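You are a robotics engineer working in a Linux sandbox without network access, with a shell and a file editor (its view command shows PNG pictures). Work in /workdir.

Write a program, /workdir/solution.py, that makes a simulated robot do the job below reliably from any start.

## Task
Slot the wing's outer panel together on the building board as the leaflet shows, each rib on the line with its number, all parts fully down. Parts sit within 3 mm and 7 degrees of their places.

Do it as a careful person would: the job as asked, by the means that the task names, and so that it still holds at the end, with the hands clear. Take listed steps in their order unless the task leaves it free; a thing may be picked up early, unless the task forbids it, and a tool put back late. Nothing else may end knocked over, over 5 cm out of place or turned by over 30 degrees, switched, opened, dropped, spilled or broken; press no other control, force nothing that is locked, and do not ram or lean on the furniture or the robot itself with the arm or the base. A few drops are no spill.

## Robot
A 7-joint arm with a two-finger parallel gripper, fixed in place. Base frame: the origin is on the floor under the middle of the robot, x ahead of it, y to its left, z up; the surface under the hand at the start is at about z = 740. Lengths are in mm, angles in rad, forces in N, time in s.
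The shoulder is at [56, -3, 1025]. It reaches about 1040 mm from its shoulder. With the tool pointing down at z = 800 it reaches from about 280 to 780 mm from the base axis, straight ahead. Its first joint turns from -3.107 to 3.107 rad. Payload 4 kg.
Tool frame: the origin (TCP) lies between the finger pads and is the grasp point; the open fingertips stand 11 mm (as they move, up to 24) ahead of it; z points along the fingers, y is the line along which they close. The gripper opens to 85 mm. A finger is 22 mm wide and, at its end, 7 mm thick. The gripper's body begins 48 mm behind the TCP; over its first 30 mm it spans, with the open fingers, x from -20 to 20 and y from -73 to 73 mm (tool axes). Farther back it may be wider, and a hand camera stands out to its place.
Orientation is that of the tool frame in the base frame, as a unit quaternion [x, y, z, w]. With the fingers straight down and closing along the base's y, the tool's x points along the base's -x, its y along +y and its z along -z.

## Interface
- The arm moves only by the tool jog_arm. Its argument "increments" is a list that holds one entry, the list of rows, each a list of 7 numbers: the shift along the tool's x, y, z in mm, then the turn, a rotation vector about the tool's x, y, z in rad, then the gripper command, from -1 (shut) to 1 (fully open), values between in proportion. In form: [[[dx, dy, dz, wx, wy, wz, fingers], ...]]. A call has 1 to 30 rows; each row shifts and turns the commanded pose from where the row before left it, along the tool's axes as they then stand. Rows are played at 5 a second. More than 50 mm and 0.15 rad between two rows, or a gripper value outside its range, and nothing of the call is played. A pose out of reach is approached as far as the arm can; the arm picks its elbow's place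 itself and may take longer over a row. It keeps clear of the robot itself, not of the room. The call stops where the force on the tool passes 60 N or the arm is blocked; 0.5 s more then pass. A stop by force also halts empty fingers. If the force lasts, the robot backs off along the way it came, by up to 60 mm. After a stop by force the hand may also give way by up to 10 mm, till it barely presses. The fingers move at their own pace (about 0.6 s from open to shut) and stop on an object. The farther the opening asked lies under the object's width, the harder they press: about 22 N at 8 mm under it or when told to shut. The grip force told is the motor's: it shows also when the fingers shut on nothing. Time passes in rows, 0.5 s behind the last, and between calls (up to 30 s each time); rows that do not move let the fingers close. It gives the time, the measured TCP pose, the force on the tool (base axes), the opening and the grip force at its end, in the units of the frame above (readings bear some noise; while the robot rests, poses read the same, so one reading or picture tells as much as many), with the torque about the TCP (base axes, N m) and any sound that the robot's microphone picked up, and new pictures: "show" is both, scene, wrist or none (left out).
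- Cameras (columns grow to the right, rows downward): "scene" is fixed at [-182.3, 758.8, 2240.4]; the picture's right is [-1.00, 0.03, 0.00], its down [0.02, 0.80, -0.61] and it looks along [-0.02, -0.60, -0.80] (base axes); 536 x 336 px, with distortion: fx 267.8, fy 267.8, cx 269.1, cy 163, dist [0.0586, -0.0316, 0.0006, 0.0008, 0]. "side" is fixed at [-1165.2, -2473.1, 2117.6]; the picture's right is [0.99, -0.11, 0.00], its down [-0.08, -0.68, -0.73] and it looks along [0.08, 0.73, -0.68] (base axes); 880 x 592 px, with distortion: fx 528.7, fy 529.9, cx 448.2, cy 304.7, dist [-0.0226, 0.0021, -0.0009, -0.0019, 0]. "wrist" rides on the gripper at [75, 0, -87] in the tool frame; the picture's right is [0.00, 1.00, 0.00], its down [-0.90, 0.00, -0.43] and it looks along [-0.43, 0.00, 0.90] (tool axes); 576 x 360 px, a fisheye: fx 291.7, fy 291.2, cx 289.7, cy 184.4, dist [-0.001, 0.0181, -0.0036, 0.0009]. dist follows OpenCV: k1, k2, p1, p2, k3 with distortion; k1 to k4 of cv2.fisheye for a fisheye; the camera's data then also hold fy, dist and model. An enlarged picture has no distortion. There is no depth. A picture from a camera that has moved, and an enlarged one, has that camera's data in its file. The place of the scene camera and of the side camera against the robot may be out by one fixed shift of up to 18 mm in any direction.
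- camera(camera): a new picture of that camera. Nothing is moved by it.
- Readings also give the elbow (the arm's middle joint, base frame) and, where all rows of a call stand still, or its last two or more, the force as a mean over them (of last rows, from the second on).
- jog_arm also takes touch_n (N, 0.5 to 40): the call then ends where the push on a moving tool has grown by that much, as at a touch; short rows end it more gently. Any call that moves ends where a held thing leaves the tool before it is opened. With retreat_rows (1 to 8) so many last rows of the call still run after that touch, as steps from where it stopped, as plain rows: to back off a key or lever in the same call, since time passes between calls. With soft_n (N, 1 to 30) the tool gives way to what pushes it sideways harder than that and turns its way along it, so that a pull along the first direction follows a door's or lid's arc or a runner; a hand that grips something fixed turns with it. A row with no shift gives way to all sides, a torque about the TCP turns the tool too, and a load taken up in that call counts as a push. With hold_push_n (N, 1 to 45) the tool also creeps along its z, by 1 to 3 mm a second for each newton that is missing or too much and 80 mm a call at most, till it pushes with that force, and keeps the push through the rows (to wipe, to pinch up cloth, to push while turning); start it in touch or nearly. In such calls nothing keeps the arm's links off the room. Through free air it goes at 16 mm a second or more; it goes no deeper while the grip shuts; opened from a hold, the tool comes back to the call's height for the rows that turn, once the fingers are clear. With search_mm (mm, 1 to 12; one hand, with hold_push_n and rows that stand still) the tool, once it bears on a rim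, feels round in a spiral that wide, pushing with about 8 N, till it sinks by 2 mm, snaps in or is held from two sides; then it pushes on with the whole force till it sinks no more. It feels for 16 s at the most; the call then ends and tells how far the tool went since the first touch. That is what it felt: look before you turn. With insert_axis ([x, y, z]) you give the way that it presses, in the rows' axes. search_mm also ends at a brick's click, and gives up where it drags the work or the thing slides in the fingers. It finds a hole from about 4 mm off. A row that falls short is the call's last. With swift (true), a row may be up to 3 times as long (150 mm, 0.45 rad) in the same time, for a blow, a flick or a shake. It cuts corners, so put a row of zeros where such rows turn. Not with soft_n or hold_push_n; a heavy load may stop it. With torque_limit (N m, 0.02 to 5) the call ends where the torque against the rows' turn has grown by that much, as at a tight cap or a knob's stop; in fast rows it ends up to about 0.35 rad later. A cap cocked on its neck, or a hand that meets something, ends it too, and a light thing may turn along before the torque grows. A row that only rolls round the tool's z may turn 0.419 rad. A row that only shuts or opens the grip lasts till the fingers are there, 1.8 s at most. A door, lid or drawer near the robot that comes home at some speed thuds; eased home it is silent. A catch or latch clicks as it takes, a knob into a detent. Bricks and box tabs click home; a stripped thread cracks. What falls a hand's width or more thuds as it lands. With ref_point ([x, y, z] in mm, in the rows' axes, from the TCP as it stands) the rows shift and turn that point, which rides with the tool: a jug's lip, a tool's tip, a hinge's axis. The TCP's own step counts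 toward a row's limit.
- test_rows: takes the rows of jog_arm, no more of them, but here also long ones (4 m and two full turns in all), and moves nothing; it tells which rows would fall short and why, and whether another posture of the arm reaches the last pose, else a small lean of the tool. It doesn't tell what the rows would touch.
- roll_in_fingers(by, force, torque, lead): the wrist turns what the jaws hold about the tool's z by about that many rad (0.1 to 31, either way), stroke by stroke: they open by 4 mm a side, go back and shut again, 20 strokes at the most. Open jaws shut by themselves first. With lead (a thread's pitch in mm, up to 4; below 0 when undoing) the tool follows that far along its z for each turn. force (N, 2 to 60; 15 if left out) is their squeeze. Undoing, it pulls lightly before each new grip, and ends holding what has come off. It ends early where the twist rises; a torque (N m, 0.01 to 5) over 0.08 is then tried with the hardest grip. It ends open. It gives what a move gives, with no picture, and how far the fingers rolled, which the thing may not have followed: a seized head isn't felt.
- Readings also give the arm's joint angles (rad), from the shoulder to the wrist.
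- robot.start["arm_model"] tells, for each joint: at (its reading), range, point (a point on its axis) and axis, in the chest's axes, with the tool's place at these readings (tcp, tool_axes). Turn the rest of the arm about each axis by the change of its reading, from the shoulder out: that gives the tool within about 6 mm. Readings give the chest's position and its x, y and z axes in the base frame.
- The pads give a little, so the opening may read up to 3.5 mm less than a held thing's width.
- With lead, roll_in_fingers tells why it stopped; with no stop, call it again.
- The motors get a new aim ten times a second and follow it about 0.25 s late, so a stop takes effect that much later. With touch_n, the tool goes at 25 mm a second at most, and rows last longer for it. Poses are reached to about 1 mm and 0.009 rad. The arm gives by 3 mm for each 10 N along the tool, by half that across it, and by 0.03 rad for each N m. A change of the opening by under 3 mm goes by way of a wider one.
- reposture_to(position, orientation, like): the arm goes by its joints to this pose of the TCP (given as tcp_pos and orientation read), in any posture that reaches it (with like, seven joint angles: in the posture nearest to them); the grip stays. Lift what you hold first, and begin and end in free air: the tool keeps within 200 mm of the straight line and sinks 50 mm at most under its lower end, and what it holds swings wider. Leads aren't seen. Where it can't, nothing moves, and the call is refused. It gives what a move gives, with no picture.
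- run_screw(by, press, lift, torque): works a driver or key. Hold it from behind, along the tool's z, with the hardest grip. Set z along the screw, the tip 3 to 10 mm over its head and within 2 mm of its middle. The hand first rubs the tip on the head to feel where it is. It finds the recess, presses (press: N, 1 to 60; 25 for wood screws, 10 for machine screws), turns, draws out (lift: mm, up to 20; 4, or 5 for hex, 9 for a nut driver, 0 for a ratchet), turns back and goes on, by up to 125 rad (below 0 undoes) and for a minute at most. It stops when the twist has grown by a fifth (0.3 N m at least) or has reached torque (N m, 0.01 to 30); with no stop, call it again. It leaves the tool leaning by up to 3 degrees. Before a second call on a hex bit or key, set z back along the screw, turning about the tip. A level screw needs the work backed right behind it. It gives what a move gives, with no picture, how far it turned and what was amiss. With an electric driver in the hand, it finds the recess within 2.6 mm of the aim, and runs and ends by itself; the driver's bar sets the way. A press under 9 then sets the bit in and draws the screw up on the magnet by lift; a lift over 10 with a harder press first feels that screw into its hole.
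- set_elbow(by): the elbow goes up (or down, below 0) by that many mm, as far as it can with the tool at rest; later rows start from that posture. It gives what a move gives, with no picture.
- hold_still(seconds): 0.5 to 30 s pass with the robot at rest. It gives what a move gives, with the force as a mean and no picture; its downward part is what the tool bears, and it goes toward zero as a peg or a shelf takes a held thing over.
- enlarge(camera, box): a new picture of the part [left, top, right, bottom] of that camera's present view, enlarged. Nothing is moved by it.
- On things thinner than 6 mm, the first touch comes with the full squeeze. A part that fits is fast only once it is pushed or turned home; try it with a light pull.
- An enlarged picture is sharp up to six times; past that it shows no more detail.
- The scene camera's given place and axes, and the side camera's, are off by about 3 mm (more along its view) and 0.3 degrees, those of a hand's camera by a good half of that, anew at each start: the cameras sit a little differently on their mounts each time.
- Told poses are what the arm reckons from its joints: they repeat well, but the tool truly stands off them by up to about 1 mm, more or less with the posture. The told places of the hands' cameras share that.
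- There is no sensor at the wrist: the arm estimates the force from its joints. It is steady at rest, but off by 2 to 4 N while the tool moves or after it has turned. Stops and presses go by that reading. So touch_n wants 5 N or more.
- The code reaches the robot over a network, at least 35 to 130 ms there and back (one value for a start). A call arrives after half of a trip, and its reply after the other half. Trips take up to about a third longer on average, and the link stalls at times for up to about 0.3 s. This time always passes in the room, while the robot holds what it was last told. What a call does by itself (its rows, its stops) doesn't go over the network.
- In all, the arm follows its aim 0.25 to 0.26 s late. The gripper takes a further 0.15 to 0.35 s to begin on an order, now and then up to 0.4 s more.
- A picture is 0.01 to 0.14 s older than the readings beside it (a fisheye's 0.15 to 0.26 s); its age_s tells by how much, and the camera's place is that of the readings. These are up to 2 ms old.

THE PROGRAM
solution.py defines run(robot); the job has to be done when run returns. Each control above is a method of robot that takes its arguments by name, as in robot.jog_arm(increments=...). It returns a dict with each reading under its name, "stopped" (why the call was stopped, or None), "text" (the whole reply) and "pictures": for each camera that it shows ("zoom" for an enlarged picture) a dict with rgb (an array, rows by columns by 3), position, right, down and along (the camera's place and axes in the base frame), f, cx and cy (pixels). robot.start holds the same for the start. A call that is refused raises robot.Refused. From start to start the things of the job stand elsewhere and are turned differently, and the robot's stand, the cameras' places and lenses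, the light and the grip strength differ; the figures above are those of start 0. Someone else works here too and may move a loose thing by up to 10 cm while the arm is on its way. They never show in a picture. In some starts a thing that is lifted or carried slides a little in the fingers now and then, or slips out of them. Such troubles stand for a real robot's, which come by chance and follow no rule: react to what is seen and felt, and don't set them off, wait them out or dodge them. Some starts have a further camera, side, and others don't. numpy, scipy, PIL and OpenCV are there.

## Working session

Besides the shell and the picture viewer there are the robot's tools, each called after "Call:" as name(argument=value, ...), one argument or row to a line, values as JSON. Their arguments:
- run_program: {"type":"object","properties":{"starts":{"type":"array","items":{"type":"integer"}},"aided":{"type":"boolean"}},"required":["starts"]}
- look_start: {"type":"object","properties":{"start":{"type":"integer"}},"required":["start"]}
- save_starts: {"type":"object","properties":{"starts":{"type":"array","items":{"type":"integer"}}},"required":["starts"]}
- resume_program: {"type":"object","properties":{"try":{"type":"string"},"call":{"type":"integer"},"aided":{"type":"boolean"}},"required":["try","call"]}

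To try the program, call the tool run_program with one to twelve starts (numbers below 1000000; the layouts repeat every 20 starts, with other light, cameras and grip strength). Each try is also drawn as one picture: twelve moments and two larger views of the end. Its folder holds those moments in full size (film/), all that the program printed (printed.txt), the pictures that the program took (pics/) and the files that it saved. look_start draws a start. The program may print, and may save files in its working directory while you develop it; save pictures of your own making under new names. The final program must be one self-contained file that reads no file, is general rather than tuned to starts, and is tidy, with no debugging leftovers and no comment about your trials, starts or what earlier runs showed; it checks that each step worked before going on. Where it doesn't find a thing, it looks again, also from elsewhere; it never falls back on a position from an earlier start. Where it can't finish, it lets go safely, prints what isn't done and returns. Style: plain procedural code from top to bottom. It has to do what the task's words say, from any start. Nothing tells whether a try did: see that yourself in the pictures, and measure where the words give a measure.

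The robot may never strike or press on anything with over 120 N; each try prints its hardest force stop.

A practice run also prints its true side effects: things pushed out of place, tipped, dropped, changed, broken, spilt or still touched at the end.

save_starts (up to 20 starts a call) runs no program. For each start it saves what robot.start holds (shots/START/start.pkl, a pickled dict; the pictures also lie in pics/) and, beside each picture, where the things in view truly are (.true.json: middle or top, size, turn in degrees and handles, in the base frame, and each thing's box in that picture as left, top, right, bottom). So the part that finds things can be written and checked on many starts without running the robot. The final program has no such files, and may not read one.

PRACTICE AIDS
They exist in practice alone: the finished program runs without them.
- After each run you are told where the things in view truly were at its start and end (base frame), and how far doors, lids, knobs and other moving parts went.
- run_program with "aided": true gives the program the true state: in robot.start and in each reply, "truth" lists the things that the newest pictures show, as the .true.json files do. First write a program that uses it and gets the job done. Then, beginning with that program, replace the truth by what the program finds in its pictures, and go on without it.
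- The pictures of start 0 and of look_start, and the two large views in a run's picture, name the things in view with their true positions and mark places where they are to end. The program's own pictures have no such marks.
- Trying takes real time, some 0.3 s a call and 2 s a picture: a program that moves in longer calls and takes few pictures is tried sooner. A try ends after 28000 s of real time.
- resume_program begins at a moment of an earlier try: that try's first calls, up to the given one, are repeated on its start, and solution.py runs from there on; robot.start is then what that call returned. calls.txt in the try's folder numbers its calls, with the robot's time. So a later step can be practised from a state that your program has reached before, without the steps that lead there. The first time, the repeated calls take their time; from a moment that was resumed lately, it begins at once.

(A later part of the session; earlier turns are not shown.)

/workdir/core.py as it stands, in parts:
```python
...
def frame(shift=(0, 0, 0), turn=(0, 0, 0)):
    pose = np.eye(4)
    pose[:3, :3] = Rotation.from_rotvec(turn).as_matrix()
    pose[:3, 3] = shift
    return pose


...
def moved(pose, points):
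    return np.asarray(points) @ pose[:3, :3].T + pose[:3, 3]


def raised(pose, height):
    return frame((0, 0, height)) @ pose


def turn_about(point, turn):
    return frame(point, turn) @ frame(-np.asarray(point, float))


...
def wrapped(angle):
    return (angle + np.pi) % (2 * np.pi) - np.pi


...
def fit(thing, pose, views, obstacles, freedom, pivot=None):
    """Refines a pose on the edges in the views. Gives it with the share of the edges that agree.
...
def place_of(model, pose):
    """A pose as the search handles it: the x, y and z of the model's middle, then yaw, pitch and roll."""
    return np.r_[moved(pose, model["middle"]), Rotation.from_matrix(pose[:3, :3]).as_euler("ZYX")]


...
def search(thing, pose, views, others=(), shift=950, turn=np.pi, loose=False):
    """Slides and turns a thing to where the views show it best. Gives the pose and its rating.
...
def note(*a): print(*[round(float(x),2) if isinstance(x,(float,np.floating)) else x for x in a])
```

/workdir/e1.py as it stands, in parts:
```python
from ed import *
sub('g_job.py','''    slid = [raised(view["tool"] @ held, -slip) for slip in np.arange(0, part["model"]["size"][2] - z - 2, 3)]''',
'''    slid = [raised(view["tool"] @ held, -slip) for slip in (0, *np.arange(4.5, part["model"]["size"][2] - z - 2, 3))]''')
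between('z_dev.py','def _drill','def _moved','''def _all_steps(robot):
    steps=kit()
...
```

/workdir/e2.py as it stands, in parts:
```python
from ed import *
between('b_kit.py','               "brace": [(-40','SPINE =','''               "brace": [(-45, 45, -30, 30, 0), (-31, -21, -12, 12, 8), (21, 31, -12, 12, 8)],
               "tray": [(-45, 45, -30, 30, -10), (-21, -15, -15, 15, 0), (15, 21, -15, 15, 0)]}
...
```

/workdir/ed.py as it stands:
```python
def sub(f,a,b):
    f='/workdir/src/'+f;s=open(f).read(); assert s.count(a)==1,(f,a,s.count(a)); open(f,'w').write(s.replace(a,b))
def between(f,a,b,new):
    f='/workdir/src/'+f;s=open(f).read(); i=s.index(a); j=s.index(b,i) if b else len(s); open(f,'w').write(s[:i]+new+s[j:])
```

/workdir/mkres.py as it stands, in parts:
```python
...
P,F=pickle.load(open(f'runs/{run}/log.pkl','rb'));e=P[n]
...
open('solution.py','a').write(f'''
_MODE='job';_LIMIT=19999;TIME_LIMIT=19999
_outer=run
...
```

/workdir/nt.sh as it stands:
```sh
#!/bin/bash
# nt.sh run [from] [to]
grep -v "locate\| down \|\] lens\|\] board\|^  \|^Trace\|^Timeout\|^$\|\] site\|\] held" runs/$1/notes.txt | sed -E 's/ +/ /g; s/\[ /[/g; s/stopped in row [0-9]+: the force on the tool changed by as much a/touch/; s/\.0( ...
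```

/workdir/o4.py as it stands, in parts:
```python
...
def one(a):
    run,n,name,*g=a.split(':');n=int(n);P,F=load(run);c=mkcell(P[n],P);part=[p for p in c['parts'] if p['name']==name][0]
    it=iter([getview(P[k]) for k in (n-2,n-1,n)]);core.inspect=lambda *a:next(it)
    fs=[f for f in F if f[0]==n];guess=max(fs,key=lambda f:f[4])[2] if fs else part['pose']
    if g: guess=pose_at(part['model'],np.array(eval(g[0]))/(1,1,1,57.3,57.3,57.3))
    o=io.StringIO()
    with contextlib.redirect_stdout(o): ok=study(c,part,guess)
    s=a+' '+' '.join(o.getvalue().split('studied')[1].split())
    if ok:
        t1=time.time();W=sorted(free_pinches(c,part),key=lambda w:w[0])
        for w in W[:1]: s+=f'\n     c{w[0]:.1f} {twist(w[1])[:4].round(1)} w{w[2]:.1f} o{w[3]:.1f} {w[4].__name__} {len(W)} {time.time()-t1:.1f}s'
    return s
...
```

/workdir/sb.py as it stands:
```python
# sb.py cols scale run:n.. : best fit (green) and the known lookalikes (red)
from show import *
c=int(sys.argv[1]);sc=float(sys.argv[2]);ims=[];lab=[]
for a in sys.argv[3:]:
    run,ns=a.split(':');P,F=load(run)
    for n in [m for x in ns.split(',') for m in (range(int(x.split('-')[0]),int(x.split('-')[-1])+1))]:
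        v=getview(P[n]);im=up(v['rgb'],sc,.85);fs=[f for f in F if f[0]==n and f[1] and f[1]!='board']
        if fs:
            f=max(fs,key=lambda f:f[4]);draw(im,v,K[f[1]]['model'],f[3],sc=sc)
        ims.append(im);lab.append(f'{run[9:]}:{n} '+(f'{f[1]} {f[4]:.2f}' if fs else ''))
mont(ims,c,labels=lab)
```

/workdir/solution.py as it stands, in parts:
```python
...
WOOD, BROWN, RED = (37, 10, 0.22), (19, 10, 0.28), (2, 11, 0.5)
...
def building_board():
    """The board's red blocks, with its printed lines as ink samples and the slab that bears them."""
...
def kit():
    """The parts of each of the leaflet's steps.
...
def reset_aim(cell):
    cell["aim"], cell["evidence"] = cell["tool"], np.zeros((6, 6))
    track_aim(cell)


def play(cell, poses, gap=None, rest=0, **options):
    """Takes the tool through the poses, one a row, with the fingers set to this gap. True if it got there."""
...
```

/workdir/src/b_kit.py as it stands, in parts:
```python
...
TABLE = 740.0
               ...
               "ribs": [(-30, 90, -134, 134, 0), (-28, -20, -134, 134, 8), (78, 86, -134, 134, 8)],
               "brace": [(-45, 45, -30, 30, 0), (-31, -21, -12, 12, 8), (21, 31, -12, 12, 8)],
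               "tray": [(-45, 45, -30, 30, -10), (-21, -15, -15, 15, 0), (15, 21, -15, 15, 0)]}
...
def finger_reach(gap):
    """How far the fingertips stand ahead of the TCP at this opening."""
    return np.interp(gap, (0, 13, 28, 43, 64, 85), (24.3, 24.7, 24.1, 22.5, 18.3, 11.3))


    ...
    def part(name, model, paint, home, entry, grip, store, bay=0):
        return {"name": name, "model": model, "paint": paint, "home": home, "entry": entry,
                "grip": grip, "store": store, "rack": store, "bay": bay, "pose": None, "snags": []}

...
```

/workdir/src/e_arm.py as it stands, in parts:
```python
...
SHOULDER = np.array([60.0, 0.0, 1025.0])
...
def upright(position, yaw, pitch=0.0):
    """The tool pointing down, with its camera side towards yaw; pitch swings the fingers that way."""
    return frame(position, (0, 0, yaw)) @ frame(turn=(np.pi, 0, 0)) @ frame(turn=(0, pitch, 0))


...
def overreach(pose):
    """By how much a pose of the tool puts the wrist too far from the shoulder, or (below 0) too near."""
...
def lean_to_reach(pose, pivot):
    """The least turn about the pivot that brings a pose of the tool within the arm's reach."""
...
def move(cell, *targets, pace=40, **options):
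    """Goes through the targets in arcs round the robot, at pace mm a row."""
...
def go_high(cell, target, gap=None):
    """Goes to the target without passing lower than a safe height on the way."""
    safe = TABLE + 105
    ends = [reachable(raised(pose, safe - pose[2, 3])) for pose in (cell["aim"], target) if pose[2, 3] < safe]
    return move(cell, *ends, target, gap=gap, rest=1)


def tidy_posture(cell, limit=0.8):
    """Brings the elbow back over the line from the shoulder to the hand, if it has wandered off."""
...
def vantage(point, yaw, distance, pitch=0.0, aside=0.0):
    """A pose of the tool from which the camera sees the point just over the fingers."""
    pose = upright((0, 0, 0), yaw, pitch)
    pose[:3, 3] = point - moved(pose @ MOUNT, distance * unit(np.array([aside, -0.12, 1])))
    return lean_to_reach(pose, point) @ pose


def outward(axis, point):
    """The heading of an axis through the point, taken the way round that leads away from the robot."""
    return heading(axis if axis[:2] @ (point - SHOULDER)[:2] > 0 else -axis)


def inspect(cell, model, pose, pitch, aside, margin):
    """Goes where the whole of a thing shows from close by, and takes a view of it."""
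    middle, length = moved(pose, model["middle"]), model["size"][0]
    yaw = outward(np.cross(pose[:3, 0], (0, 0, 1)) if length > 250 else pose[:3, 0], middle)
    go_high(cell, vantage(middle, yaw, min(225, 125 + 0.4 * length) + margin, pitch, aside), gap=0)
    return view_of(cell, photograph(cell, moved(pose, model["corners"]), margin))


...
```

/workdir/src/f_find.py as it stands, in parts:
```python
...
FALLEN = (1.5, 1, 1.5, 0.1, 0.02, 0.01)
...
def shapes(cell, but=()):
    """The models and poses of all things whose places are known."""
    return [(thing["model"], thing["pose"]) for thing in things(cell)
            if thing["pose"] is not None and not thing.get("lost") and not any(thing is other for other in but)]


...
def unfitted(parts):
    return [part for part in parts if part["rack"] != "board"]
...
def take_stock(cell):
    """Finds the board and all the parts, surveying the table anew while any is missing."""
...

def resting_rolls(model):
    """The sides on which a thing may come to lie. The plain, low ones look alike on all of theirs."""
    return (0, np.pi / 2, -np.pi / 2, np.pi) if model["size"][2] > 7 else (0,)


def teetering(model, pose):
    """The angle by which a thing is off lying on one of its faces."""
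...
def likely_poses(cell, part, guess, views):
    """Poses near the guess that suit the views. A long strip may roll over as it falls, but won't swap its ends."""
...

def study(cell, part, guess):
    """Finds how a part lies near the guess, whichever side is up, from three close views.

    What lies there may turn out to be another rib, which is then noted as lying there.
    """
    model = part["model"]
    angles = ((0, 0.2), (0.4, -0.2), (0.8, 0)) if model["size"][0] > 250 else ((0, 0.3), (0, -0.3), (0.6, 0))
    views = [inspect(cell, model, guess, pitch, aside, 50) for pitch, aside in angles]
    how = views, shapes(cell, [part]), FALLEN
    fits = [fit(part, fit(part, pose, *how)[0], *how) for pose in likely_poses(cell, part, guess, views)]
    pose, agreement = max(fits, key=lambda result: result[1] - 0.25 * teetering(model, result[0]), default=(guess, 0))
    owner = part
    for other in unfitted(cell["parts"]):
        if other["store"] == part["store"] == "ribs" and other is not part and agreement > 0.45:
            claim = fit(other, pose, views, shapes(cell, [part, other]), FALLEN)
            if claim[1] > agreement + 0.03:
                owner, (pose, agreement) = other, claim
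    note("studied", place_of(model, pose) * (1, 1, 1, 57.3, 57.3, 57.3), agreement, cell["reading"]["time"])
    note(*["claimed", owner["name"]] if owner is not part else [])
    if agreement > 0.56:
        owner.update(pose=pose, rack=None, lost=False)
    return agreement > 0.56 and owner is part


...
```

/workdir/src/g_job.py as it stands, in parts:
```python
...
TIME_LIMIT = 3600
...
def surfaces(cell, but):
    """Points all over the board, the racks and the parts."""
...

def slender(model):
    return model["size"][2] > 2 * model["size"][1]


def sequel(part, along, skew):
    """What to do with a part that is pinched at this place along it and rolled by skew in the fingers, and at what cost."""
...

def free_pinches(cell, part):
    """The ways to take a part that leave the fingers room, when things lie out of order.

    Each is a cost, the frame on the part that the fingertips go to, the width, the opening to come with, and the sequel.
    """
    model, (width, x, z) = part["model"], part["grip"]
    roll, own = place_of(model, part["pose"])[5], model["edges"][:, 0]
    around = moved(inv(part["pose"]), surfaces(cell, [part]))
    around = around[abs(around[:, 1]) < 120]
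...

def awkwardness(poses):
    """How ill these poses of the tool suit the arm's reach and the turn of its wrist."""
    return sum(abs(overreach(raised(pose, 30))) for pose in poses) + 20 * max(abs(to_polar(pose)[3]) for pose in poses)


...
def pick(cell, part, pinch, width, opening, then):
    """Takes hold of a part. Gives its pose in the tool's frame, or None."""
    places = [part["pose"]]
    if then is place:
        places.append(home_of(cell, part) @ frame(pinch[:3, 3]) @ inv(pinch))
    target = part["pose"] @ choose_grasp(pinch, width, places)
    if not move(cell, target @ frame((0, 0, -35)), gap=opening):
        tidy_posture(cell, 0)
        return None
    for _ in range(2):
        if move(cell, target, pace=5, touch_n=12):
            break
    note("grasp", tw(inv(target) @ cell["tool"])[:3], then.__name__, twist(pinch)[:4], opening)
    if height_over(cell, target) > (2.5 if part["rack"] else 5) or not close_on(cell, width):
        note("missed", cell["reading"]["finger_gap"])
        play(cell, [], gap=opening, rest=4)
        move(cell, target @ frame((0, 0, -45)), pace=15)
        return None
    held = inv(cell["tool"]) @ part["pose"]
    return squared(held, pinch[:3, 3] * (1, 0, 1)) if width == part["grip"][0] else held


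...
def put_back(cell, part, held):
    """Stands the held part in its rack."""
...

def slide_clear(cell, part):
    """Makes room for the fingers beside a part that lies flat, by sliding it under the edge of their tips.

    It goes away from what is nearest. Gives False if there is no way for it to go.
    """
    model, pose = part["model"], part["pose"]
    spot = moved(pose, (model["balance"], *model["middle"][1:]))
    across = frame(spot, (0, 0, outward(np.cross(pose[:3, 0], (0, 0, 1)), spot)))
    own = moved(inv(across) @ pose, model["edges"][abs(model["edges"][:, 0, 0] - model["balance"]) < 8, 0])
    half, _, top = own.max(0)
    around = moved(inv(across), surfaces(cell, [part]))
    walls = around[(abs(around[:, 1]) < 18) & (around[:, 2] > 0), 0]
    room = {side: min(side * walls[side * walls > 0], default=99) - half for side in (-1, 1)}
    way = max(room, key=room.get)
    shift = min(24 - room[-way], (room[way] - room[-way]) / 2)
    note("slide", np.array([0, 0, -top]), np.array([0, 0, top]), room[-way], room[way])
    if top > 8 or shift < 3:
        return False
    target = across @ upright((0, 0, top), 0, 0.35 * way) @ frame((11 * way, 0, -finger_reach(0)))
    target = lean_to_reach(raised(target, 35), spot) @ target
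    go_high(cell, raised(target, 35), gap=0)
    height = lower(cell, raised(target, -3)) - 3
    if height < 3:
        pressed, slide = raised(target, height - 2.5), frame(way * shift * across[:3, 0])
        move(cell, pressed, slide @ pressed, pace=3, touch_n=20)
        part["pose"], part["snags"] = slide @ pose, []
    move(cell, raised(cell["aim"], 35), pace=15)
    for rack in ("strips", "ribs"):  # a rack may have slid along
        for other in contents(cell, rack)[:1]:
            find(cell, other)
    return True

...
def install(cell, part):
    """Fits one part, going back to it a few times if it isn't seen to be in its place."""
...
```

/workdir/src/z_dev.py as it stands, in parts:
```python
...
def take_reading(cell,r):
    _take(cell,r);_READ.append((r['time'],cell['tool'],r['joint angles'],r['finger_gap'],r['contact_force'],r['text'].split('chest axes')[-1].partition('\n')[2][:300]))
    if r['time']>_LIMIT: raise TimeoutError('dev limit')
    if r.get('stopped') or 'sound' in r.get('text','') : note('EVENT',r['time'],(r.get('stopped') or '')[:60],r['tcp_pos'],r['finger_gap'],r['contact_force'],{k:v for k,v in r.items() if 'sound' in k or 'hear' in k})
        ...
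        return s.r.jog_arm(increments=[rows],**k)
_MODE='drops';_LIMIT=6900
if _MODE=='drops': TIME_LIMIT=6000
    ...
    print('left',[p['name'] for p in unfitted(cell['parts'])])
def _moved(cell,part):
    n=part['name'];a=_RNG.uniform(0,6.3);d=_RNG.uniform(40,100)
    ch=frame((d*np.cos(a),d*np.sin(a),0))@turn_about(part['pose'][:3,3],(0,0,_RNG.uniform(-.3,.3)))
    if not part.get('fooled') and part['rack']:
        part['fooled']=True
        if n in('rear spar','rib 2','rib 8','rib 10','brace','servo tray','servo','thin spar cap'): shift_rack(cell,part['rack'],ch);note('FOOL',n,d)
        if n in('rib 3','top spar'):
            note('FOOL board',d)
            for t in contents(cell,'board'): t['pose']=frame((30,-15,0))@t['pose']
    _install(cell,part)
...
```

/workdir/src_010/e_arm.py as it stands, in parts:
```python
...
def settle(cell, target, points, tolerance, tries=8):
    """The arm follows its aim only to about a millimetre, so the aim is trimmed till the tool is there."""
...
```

View /workdir/pics/a.png

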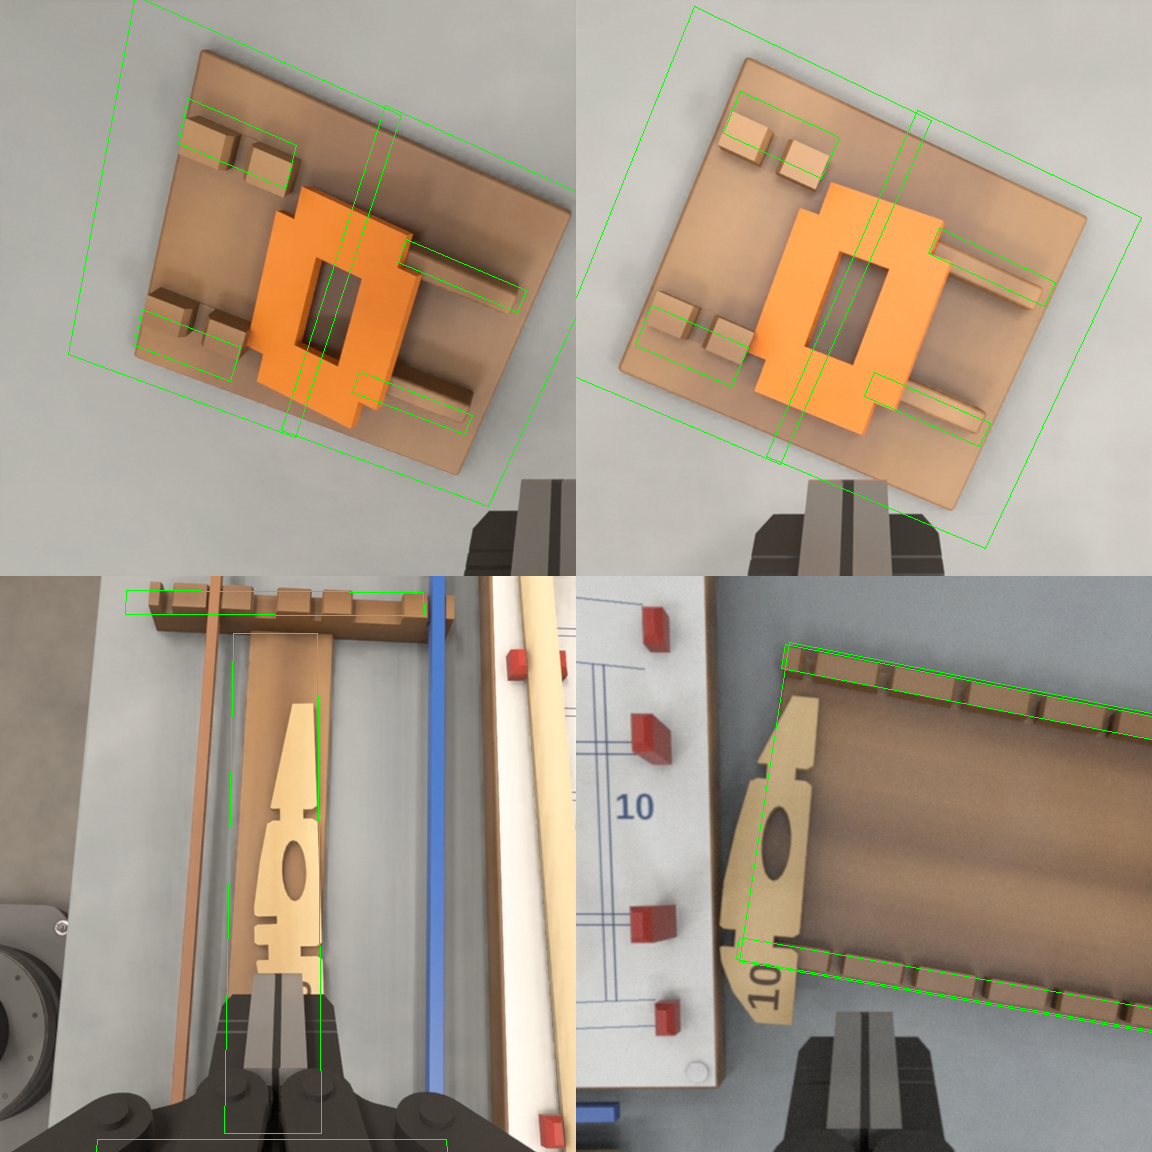

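```bash
cd /workdir && cat > e3.py <<'E'
from ed import *
between('b_kit.py','               "brace": [(-45','SPINE =','''               "brace": [(-40, 40, -29, 29, 0), (-27, -19, -12, 12, 8), (19, 27, -12, 12, 8)],
               "tray": [(-40, 40, -29, 29, -10), (-19, -15, -13, 13, 0), (15, 19, -13, 13, 0)]}
''')
sub('e_arm.py','''    go_high(cell, vantage(middle, yaw, min(225''','''    if pitch > 0.5 and norm((middle - SHOULDER)[:2]) < 370:  # too near the robot to be seen from its side
        pitch = -0.4
    go_high(cell, vantage(middle, yaw, min(225''')
between('g_job.py','def free_pinches','def awkwardness','''def stations(part):
    """The places along a part where the fingers may close across it. The tray may also be taken by its ends."""
    (length, width, _), middle = part["model"]["size"], part["model"]["middle"]
    places = [(x, 0) for x in part["grip"][1] + np.arange(-190, 191, 5)
              if abs(x - middle[0]) < (length / 2 - 3 if length > 60 else 1)]
    return places + [(0, np.pi / 2)] if width > 30 else places


def free_pinches(cell, part):
    """The ways to take a part that leave the fingers room, when things lie out of order.

    Each is a cost, the frame on the part that the fingertips go to, the width, the opening to come with, and the sequel.
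    The pads turn a slender part square to them; on any other they must get past the widest points.
    """
    model, pose, (width, _, z) = part["model"], part["pose"], part["grip"]
    clouds = model["edges"][:, 0], moved(inv(pose), surfaces(cell, [part]))
    hovers = [upright((0, 0, 0), 0, pitch) @ frame((0, 0, -55)) for pitch in np.linspace(-0.3, 0.3, 5)]
    for along, yaw in stations(part):
        station = frame((along, 0, 0), (0, 0, yaw))
        own, around = (cloud[abs(cloud @ station[:3, 0] - along) < 12.5] for cloud in clouds)
        for lean in np.linspace(-0.6, 0.6, 13):
            skew = wrapped(place_of(model, pose @ station)[5] - lean)
            then, effort = (put_back, 3 + 8 * abs(skew)) if yaw else sequel(part, along, skew)
            turned = station @ frame(turn=(-skew, 0, 0))
            near = moved(inv(turned), own)
            (_, left, bottom), (_, right, top) = near.min(0), near.max(0)
            squares = abs(np.tan(skew)) < 1 if slender(model) else abs(skew) < 0.65 and not yaw
            widest = min(near[abs(near[:, 1] - side) < 1, 2].max() for side in (left, right))
            least = 0 if squares and slender(model) else top - widest + 1.5
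            depth = max(7, top - bottom - z, least) if abs(skew) < 0.65 else min(14, top - bottom)
            crown = turned @ frame((0, (left + right) / 2, top))
            spot, points = (pose @ crown)[:3, 3], moved(inv(crown), around)
            strain = min(abs(overreach(pose @ crown @ frame((0, 0, -depth)) @ hover)) for hover in hovers)
            effort += 3 * abs(lean) + strain + sum(10 * np.exp(-norm(spot[:2] - snag) ** 2 / 900) for snag in part["snags"])
            for bite, spare in itertools.product(np.clip((5, 10, depth), least, depth), (6, 3)):
                opening, heights = right - left + spare, points[:, 2] + bite
                flanks = opening / 2 + np.interp(heights, (0, 10, 38, 86), (7.5, 15, 20, 60))
                sunk = TABLE - spot[2] + bite * np.cos(lean) + (opening / 2 + 7) * abs(np.sin(lean))
                overlap = heights[abs(points[:, 1]) < flanks].max(initial=max(0, sunk - 1))
                if overlap < min(6 if squares else 2, bite - max(least - 0.5, 2 * squares)) and strain < 12:
                    yield (effort + 2 * overlap + 5 * (1 - bite / depth) - spare / 3, crown @ frame((0, 0, -bite)),
                           width if squares else right - left, opening, then)


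''')
sub('g_job.py','''    if not move(cell, target @ frame((0, 0, -35)), gap=opening):
        tidy_posture(cell, 0)
        return None
''','''    hover = target @ frame((0, 0, -35))
    if not move(cell, hover, gap=opening):
        tidy_posture(cell, 0)
        if not go_high(cell, hover):
            return None
''')
between('g_job.py','def slide_clear','    target = lean_to_reach(raised(target, 35), spot)','''def slide_clear(cell, part):
    """Makes room for the fingers beside a fallen part, by sliding it under the edge of their tips.

    A strip goes lengthwise, so that one of its ends stands free. A part that lies flat goes sideways,
    away from what is nearest. Gives False if there is no way for it to go.
    """
    model, pose, length = part["model"], part["pose"], part["model"]["size"][0]
    spot = moved(pose, (model["balance"], *model["middle"][1:]))
    track = frame(spot, (0, 0, outward(pose[:3, 0] if length > 250 else np.cross(pose[:3, 0], (0, 0, 1)), spot)))
    own = moved(inv(track) @ pose, model["edges"][abs(model["edges"][:, 0, 0] - model["balance"]) < 8, 0])
    half, _, top = own.max(0)
    around = moved(inv(track), surfaces(cell, [part]))
    walls = around[(abs(around[:, 1]) < (30 if length > 250 else 18)) & (around[:, 2] > 0), 0]
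    if length > 250:
        way, shift = min((-1, 1), key=lambda side: sum(abs(side * walls - length / 2 - 30) < 30)), 45
    else:
        room = {side: min(side * walls[side * walls > 0], default=99) - half for side in (-1, 1)}
        way = max(room, key=room.get)
        shift = min(24 - room[-way], (room[way] - room[-way]) / 2) if top < 8 else 0
    note("slide", np.array([0, 0, -top]), np.array([0, 0, top]), way, shift)
    if shift < 3:
        return False
    target = track @ upright((0, 0, top), 0, 0.35 * way) @ frame((11 * way, 0, -finger_reach(0)))
''')
sub('g_job.py','way * shift * across[:3, 0]','way * shift * track[:3, 0]')
E
python3 e3.py && ./build.sh && OMP_NUM_THREADS=1 python3 o4.py "028_start121:122:servo tray" "028_start123:485:servo tray" "028_start120:138:servo tray" "028_start122:32:leading edge" "028_start123:20:main spar" "028_start123:377:rib 10" "028_start121:32:trailing edge" "028_start121:37:trailing edge" "028_start121:51:rib 3" "028_start121:55:rib 3" "028_start121:89:rib 9" "028_start121:112:brace" "028_start121:204:top spar" "028_start123:540:thin spar cap" "028_start123:398:rib 5" "028_start120:87:trailing edge"; grep -h "held" runs/028*/notes.txt | sed 's/\[ */[ /g' | awk '{n=NF; if ($(n-4)<-2 ) print}' | cut -c1-90 | head -20
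```

```text
028_start121:122:servo tray [530.57 225.14 751.42 175.63 -0.93 17.8 ] 0.91 0
     c3.0 [-0.1  0.  -1.6  0. ] w52.0 o58.0 put_back 2 0.1s
028_start123:485:servo tray [338.25 242.89 750.76 166.46 9.82 -2.84] 0.83 0
028_start120:138:servo tray [ 375.65 -251.45 749.41 94.07 18.93 -0.04] 0.87 0
028_start122:32:leading edge [489.64 153.64 760.18 -88.65 -0.01 -89.96] 0.91 0
     c20.5 [-185.     2.3    6.     1.8] w12.7 o15.7 lay_out 2 0.5s
028_start123:20:main spar [ 96.49 497.04 762.16 -42.61 -0.22 -69.47] 0.68 0
     c12.6 [ 0.  -2.  11.9  0.6] w4.0 o16.6 place 216 0.5s
028_start123:377:rib 10 [384. 436.39 752.88 40.05 5.09 -89.05] 0.8 0
     c5.0 [80.   1.7  9.6  1.6] w19.3 o25.3 lay_out 48 0.2s
028_start121:32:trailing edge [449.98 600.71 771.39 -49.07 -3.72 0.44] 0.95 0
     c-0.6 [ 0.  -0.   1.9 -0. ] w22.0 o28.1 place 954 0.5s
028_start121:37:trailing edge [308.47 454.41 761.56 137.21 0.08 1.69] 0.99 0
     c-0.3 [ 0.  -0.1  2.1 -0. ] w22.0 o28.3 place 2180 0.5s
028_start121:51:rib 3 [662.01 358.63 755.47 36.65 0.01 -89.45] 0.77 0
     c5.0 [90.   1.6  8.7  1.6] w17.4 o23.4 lay_out 300 0.3s
028_start121:55:rib 3 [279.02 435.47 745.36 138.39 0.02 -90.31] 0.78 0
     c2.6 [30.   1.6 14.5  1.6] w29.0 o35.0 stand_up 174 0.2s
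028_start121:89:rib 9 [704.7 277.83 755.01 39.02 0.09 -89.81] 0.76 0
     c5.7 [85.   1.5  8.3  1.6] w16.6 o22.6 lay_out 15 0.3s
028_start121:112:brace [531.17 339.58 741.11 88.74 -0.04 89.48] 0.86 0
     c3.5 [-15.   -1.6   8.   -1.6] w16.0 o22.0 lay_out 90 0.2s
028_start121:204:top spar [402.07 548.62 786.73 -44.86 -0.07 -0.08] 0.85 0
     c-0.1 [0. 0. 1. 0.] w6.0 o12.0 place 2037 0.7s
028_start123:540:thin spar cap [131.39 544.54 758.18 -47.6 -1.3 6.79] 0.77 0
     c2.4 [ 0.  -0.5  0.  -0.2] w5.0 o11.9 place 1234 0.5s
028_start123:398:rib 5 [540.75 289.49 754.11 36.98 -4.67 89.15] 0.79 0
     c0.1 [30.  -1.7 14.5 -1.6] w29.0 o35.0 stand_up 753 0.3s
028_start120:87:trailing edge [618.7 53.06 764.79 -98.74 -1.46 5.18] 0.88 0
     c-1.9 [ 0.  -0.6 -1.9 -0.1] w22.0 o28.8 place 1970 0.6s
[ 99] held rib 3 [ 0.2  -0.   -2.8   1.4 -14.9  -0.5] 0.96
[ 42] held rib 1 [ -0.2  -0.2  -3.   -0.9 -16.6   0.8] 0.94
[ 45] held rib 2 [ -0.3  -0.2  -2.8   0.3 -15.7   1.1] 0.92
[ 61] held trailing edge [ 0.   0.7 -6.4 -2.   4.6  0.2] 1.0
[ 142] held rib 2 [ 0.5   0.1  -2.5   8.4 -17.1  -1.4] 0.95
[ 179] held rib 2 [ 0.4  0.1 -4.   8.5 -3.4 -1.4] 0.89
[ 209] held rib 3 [ 0.8   0.1  -2.3   7.8 -18.   -1.9] 0.91
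[ 234] held rib 4 [ 0.8   0.1  -2.8   8.4 -13.6  -1.4] 0.92
[ 235] held rib 4 [ 0.7   0.1  -3.    8.6 -12.3  -1.7] 1.0
[ 303] held rib 5 [ 0.5   0.1  -2.7   8.6 -15.8  -1.8] 0.98
[ 304] held rib 5 [ 0.5   0.1  -2.8   8.3 -14.4  -1.7] 0.95
[ 129] held trailing edge [ -0.  -0.9 -8.3  3.4  0.  -0.1] 0.45
[ 288] held rib 2 [ -0.4 -0.3 -0.8 -6.1  7.3  1. ] 1.0
[ 289] held rib 2 [ 1.4  -0.4  -6.1 -10.6 -13.2   1. ] 0.89
[ 299] held rib 4 [ 1.4  -0.4  -2.7 -10.9 -16.    1.3] 0.93
[ 334] held rib 6 [ 1.  -0.4 -0.  -8.8 -1.5  1. ] 0.83
```

```bash
cd /workdir && ./nt.sh 028_start121 27 33 200; cat > e4.py <<'E'
from ed import *
between('g_job.py','    places = [(x, 0) for x in part','def free_pinches','''    if width > 30:
        return list(itertools.product((0, -10, 10, -18, 18), (0, np.pi / 2)))
    return [(x, 0) for x in part["grip"][1] + np.arange(-190, 191, 5)
            if abs(x - middle[0]) < (length / 2 - 3 if length > 60 else 1)]


''')
sub('g_job.py','''            for bite, spare in itertools.product(np.clip''','''            gap, asides = width if squares else right - left, abs(points[:, 1])
            for bite, spare in itertools.product(np.clip''')
sub('g_job.py','heights[abs(points[:, 1]) < flanks]','heights[(asides > gap / 2 - 2) & (asides < flanks)]')
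sub('g_job.py','''                    yield (effort + 2 * overlap + 5 * (1 - bite / depth) - spare / 3, crown @ frame((0, 0, -bite)),
                           width if squares else right - left, opening, then)''','''                    cost = effort + 2 * overlap + 5 * (1 - bite / depth) - spare / 3
                    yield cost, crown @ frame((0, 0, -bite)), gap, opening, then''')
sub('g_job.py','shift = min(24 - room[-way], (room[way] - room[-way]) / 2) if top < 8 else 0','shift = min(max(24 - room[-way], 15), (room[way] - min(room[-way], 24)) / 2) if top < 10 else 0')
E
python3 e4.py && ./build.sh && OMP_NUM_THREADS=1 python3 o4.py "028_start121:122:servo tray" "028_start123:485:servo tray" "028_start120:138:servo tray" "028_start122:32:leading edge" "028_start123:20:main spar" "028_start123:377:rib 10" "028_start123:305:rib 5" "028_start123:312:rib 5" "028_start123:273:rib 1";  OMP_NUM_THREADS=1 python3 sb.py 4 0.8 028_start123:303,304,305,271,272,273,283,342
```

```text
[27] see trailing edge [0.1 0.5 -0.5 -2.1 -0. -0.1] 1.1 1 193.2
[27] grasp [-0.8 0.1 -0.8] place [0. 0. -1. 0.] 28
[27] DROP
[27] TROUBLE trailing edge lost 206.9 [465.2, 612.3, 821.5] 12.0
[27] TRUTH [('trailing edge', [450, 600, 772], -49, 4)]
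[29] check trailing edge [0.2 -0.5 -0.8 1.1 -10.6 -9.7] 0 0.29 215.8
[32] study trailing edge [0.3 70.1 45.6 48.5 60.8]
[32] studied [456.7 593.6 765. -49.1 -3.7 -174.7] 0.77 224.0
[32] grasp [-0.2 0. 0.4] lay_out [95. 0.3 8.4 3. ] 28.79
[32] SHORT [32.2 -18.1 -45.4 108. 317.9 -534.1]
[32] laid -1.22 -2.35
[32] SHORT [1.1 -0.5 21.9 4.5 -2.9 -0.6]
028_start121:122:servo tray [530.57 225.14 751.42 175.63 -0.93 17.8 ] 0.91 0
     c1.1 [-0.1  0.  -4.4  0. ] w52.0 o58.0 put_back 31 0.1s
028_start123:485:servo tray [338.25 242.89 750.76 166.46 9.82 -2.84] 0.83 0
     c2.9 [-10.   -0.1  -1.   -0.1] w38.0 o44.1 put_back 51 0.1s
028_start120:138:servo tray [ 375.65 -251.45 749.41 94.07 18.93 -0.04] 0.87 0
     c0.6 [-18.   0.  -4.   0.] w38.0 o44.0 put_back 94 0.1s
028_start122:32:leading edge [489.64 153.64 760.18 -88.65 -0.01 -89.96] 0.91 0
     c20.5 [-185.     2.3    6.     1.8] w12.7 o15.7 lay_out 2 0.6s
028_start123:20:main spar [ 96.49 497.04 762.16 -42.61 -0.22 -69.47] 0.68 0
     c12.6 [ 0.  -2.  11.9  0.6] w4.0 o16.6 place 216 0.5s
028_start123:377:rib 10 [384. 436.39 752.88 40.05 5.09 -89.05] 0.8 0
     c4.8 [80.   1.7  9.6  1.6] w19.3 o25.3 lay_out 48 0.3s
028_start123:305:rib 5 [513.15 327.32 763.81 33.38 -6.21 3.64] 0.51 0
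028_start123:312:rib 5 [512.06 325.57 758.2 33.42 3.1 176.55] 0.45 0
028_start123:273:rib 1 [ 413.12 471.24 751.04 39.78 9. -174.16] 0.3 0
```

View /workdir/pics/a.png

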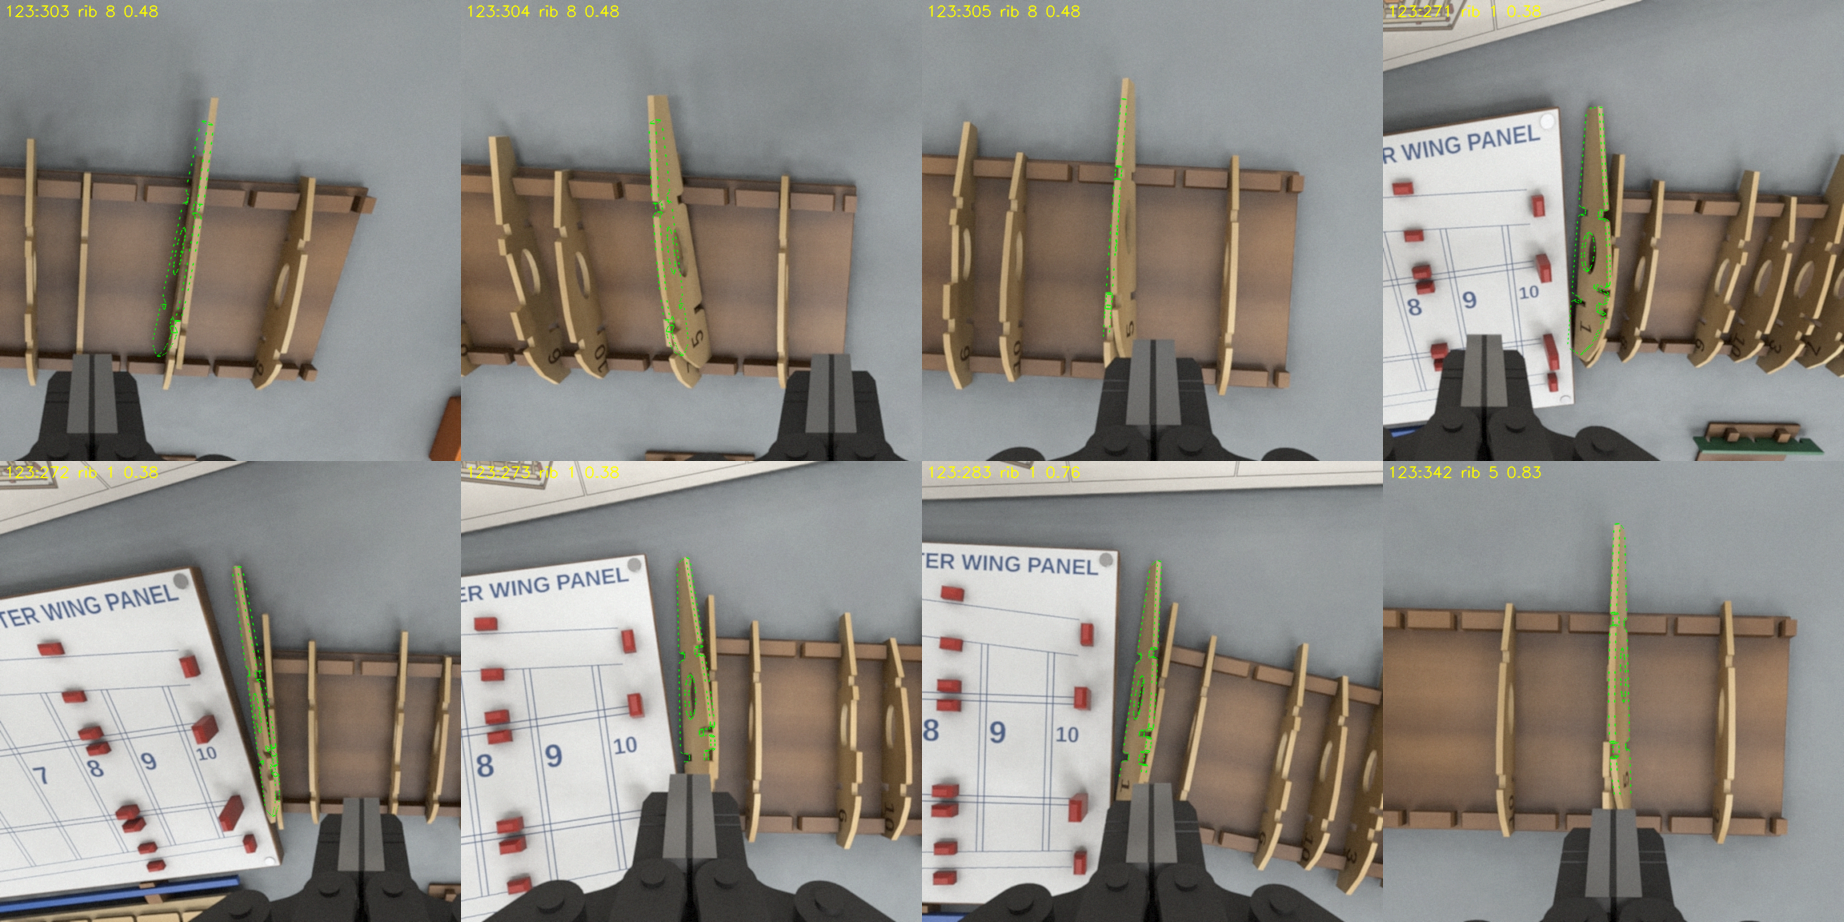

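```bash
cd /workdir && cat > e5.py <<'E'
from ed import *
sub('g_job.py','station = frame((along, 0, 0), (0, 0, yaw))','station = frame(turn=(0, 0, yaw)) @ frame((along, 0, 0))')
sub('f_find.py','''def study(cell, part, guess):''','''def settle(part, poses, views, obstacles):
    """The best fit of a fallen part from any of the poses. A doubtful one is tried again from poses round about it."""
    model, random = part["model"], np.random.default_rng(0)
    crest, swerve = model["corners"][model["corners"][:, 2].argmax()] * (0, 0, 1), 5 / model["size"][0]
    best, most = (part["pose"], 0), 0
    for count in range(len(poses) + 30 if poses else 0):
        if count < len(poses):
            pose = poses[count]
        elif 0.25 < most < (0.85 if model["size"][0] > 250 else 0.7):
            jolt = random.normal(size=6) * (14, 3, 4, 0.3, swerve, 0) * random.integers(2, size=6)
            pose = best[0] @ frame(jolt[:3]) @ turn_about(crest, jolt[3:])
            pose = search(part, pose, views, shift=5, turn=0.02)[0]
        else:
            break
        pose, agreement = fit(part, fit(part, pose, views, obstacles, FALLEN)[0], views, obstacles, FALLEN)
        if agreement - 0.25 * teetering(model, pose) > most:
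            best, most = (pose, agreement), agreement - 0.25 * teetering(model, pose)
    return best


def study(cell, part, guess):''')
between('f_find.py','    how = views, shapes(cell, [part]), FALLEN','    owner = part','''    pose, agreement = settle(part, likely_poses(cell, part, guess, views), views, shapes(cell, [part]))
''')
E
python3 e5.py && ./build.sh && sed -i 's/guess=max(fs,key=lambda f:f\[4\])\[2\] if fs else/guess=fs[0][2] if fs else/; s/    o=io.StringIO()/    o=io.StringIO();t0=time.time()/; s/^    if ok:/    s+=f" {time.time()-t0:.0f}s"\n    if ok:/' o4.py && OMP_NUM_THREADS=1 python3 o4.py "028_start123:305:rib 5" "028_start123:309:rib 5" "028_start123:312:rib 5" "028_start123:319:rib 5" "028_start123:273:rib 1" "028_start123:276:rib 1" "028_start121:32:trailing edge:456.7,593.6,765,-49,0,0" "028_start123:25:main spar" "028_start123:30:main spar" "028_start123:485:servo tray" "028_start121:76:rib 8" "028_start122:28:leading edge"
```

```text
028_start123:305:rib 5 [515.25 323.69 765.7 37.74 -4.46 -15.08] 0.83 0 19s
     c1.3 [25.  -0.7 19.   0.2] w3.0 o13.7 place 1175 0.3s
028_start123:309:rib 5 [ 504.65 320.23 763.82 -145.55 -5.83 0.53] 0.5 0 29s
028_start123:312:rib 5 [515.45 323.9 765.66 37.75 -4.19 -15.07] 0.84 0 11s
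     c1.4 [25.  -0.7 19.   0.2] w3.0 o13.7 place 1194 0.4s
028_start123:319:rib 5 [515.4 323.7 765.23 37.7 -4.22 -14.98] 0.83 0 12s
     c1.6 [20.  -0.3 19.1  0.1] w3.0 o10.8 place 1156 0.3s
028_start123:273:rib 1 [ 413.96 468.7 752.4 40. 12.6 -178.24] 0.24 0 11s
028_start123:276:rib 1 [415.36 469.68 761.03 38.69 5.17 26.56] 0.82 0 14s
     c4.1 [110.    0.    7.1  -0.1] w3.0 o9.9 put_back 381 0.5s
028_start121:32:trailing edge:456.7,593.6,765,-49,0,0 [449.98 600.72 771.39 -49.08 -3.73 0.43] 0.95 0 6s
     c-0.6 [ 0.  -0.   1.9 -0. ] w22.0 o28.1 place 950 0.7s
028_start123:25:main spar [ 93.58 493.77 761.84 -42.73 -0.16 -73.12] 0.67 0 37s
     c21.4 [80.  -2.  11.   0.8] w4.0 o18.5 lay_out 23 0.6s
028_start123:30:main spar [ 86.06 483.49 756.67 -43.64 -0.14 21.13] 0.67 0 40s
028_start123:485:servo tray [338.25 242.89 750.76 166.46 9.82 -2.84] 0.83 0 6s
     c2.9 [-10.   -0.1  -1.   -0.1] w38.0 o44.1 put_back 51 0.1s
028_start121:76:rib 8 [524.35 455.09 771.49 44.2 5.16 -90.04] 0.84 0 11s
     c0.1 [25.   1.5 14.5  1.6] w29.0 o35.0 stand_up 358 0.5s
028_start122:28:leading edge [489.95 154.13 759.4 -88.64 0. -88.19] 0.95 0 8s
```

```bash
cd /workdir && cat > e6.py <<'E'
from ed import *
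sub('g_job.py','''def slender(model):
    return model["size"][2] > 2 * model["size"][1]


''','')
sub('f_find.py','''def resting_rolls(model):''','''def slender(model):
    return model["size"][2] > 2 * model["size"][1]


def resting_rolls(model):''')
sub('f_find.py','(0.85 if model["size"][0] > 250 else 0.7)','(0.64 if slender(model) else 0.82)')
between('z_dev.py',"_MODE='drops';_LIMIT",'def _moved','''_MODE='drops';_LIMIT=6900;_WALL=time.time()+27*60
_install=install;_place=place
def place(cell,part,held):
    if part.get('drops'):
        part['drops']-=1;cell['robot'].left=int(_RNG.integers(3,13))
    elif part.get('dry'):
        put_back(cell,part,held);note('RESULT',part['name'],'ok');raise StopIteration
    _place(cell,part,held)
_carry=carry
def carry(cell,target):
    r=_carry(cell,target)
    if cell['robot'].left is not None and r: cell['robot'].left=0;play(cell,[],rest=2);return False
    cell['robot'].left=None;return r
def _all_steps(robot):
    global TIME_LIMIT
    steps=kit()
    cell={"robot":robot,"gap":85,"load":0,"lens error":np.eye(4),"parts":sum(steps,[]),"racks":{},
          "board":{"model":building_board(),"paint":RED,"home":np.eye(4),"rack":"board","pose":None}}
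    take_reading(cell,robot.start);reset_aim(cell);tidy_posture(cell);take_stock(cell);P=cell['parts']
    kind=_RNG.integers(3);note('kind',kind)
    for part in P[14:17] if kind==0 else [P[15+(kind==1)]]:
        part.update(drops=2 if kind==0 else 1,dry=True);TIME_LIMIT=cell['reading']['time']+400
        try: install(cell,part);note('RESULT',part['name'],'FAILED')
        except StopIteration: part['rack']=part['store']
        part['dry']=False
    for part in P[:14]: part['drops']=1+(kind==1 and part['store']=='strips')
    for step in steps:
        for _ in range(3):
            for part in unfitted(step): TIME_LIMIT=cell['reading']['time']+400;install(cell,part)
        for part in unfitted(step): note('RESULT',part['name'],'FAILED')
        if unfitted(step): break
''')
sub('z_dev.py',"if r['time']>_LIMIT:","if r['time']>_LIMIT or time.time()>_WALL:")
E
python3 e6.py && ./build.sh && python3 -m pyflakes solution.py | grep -v redefin; sed -i 's/_LIMIT=19999;/_LIMIT=19999;_WALL=time.time()+600;/' mkres.py
```

```text
python3.13: No module named pyflakes
```

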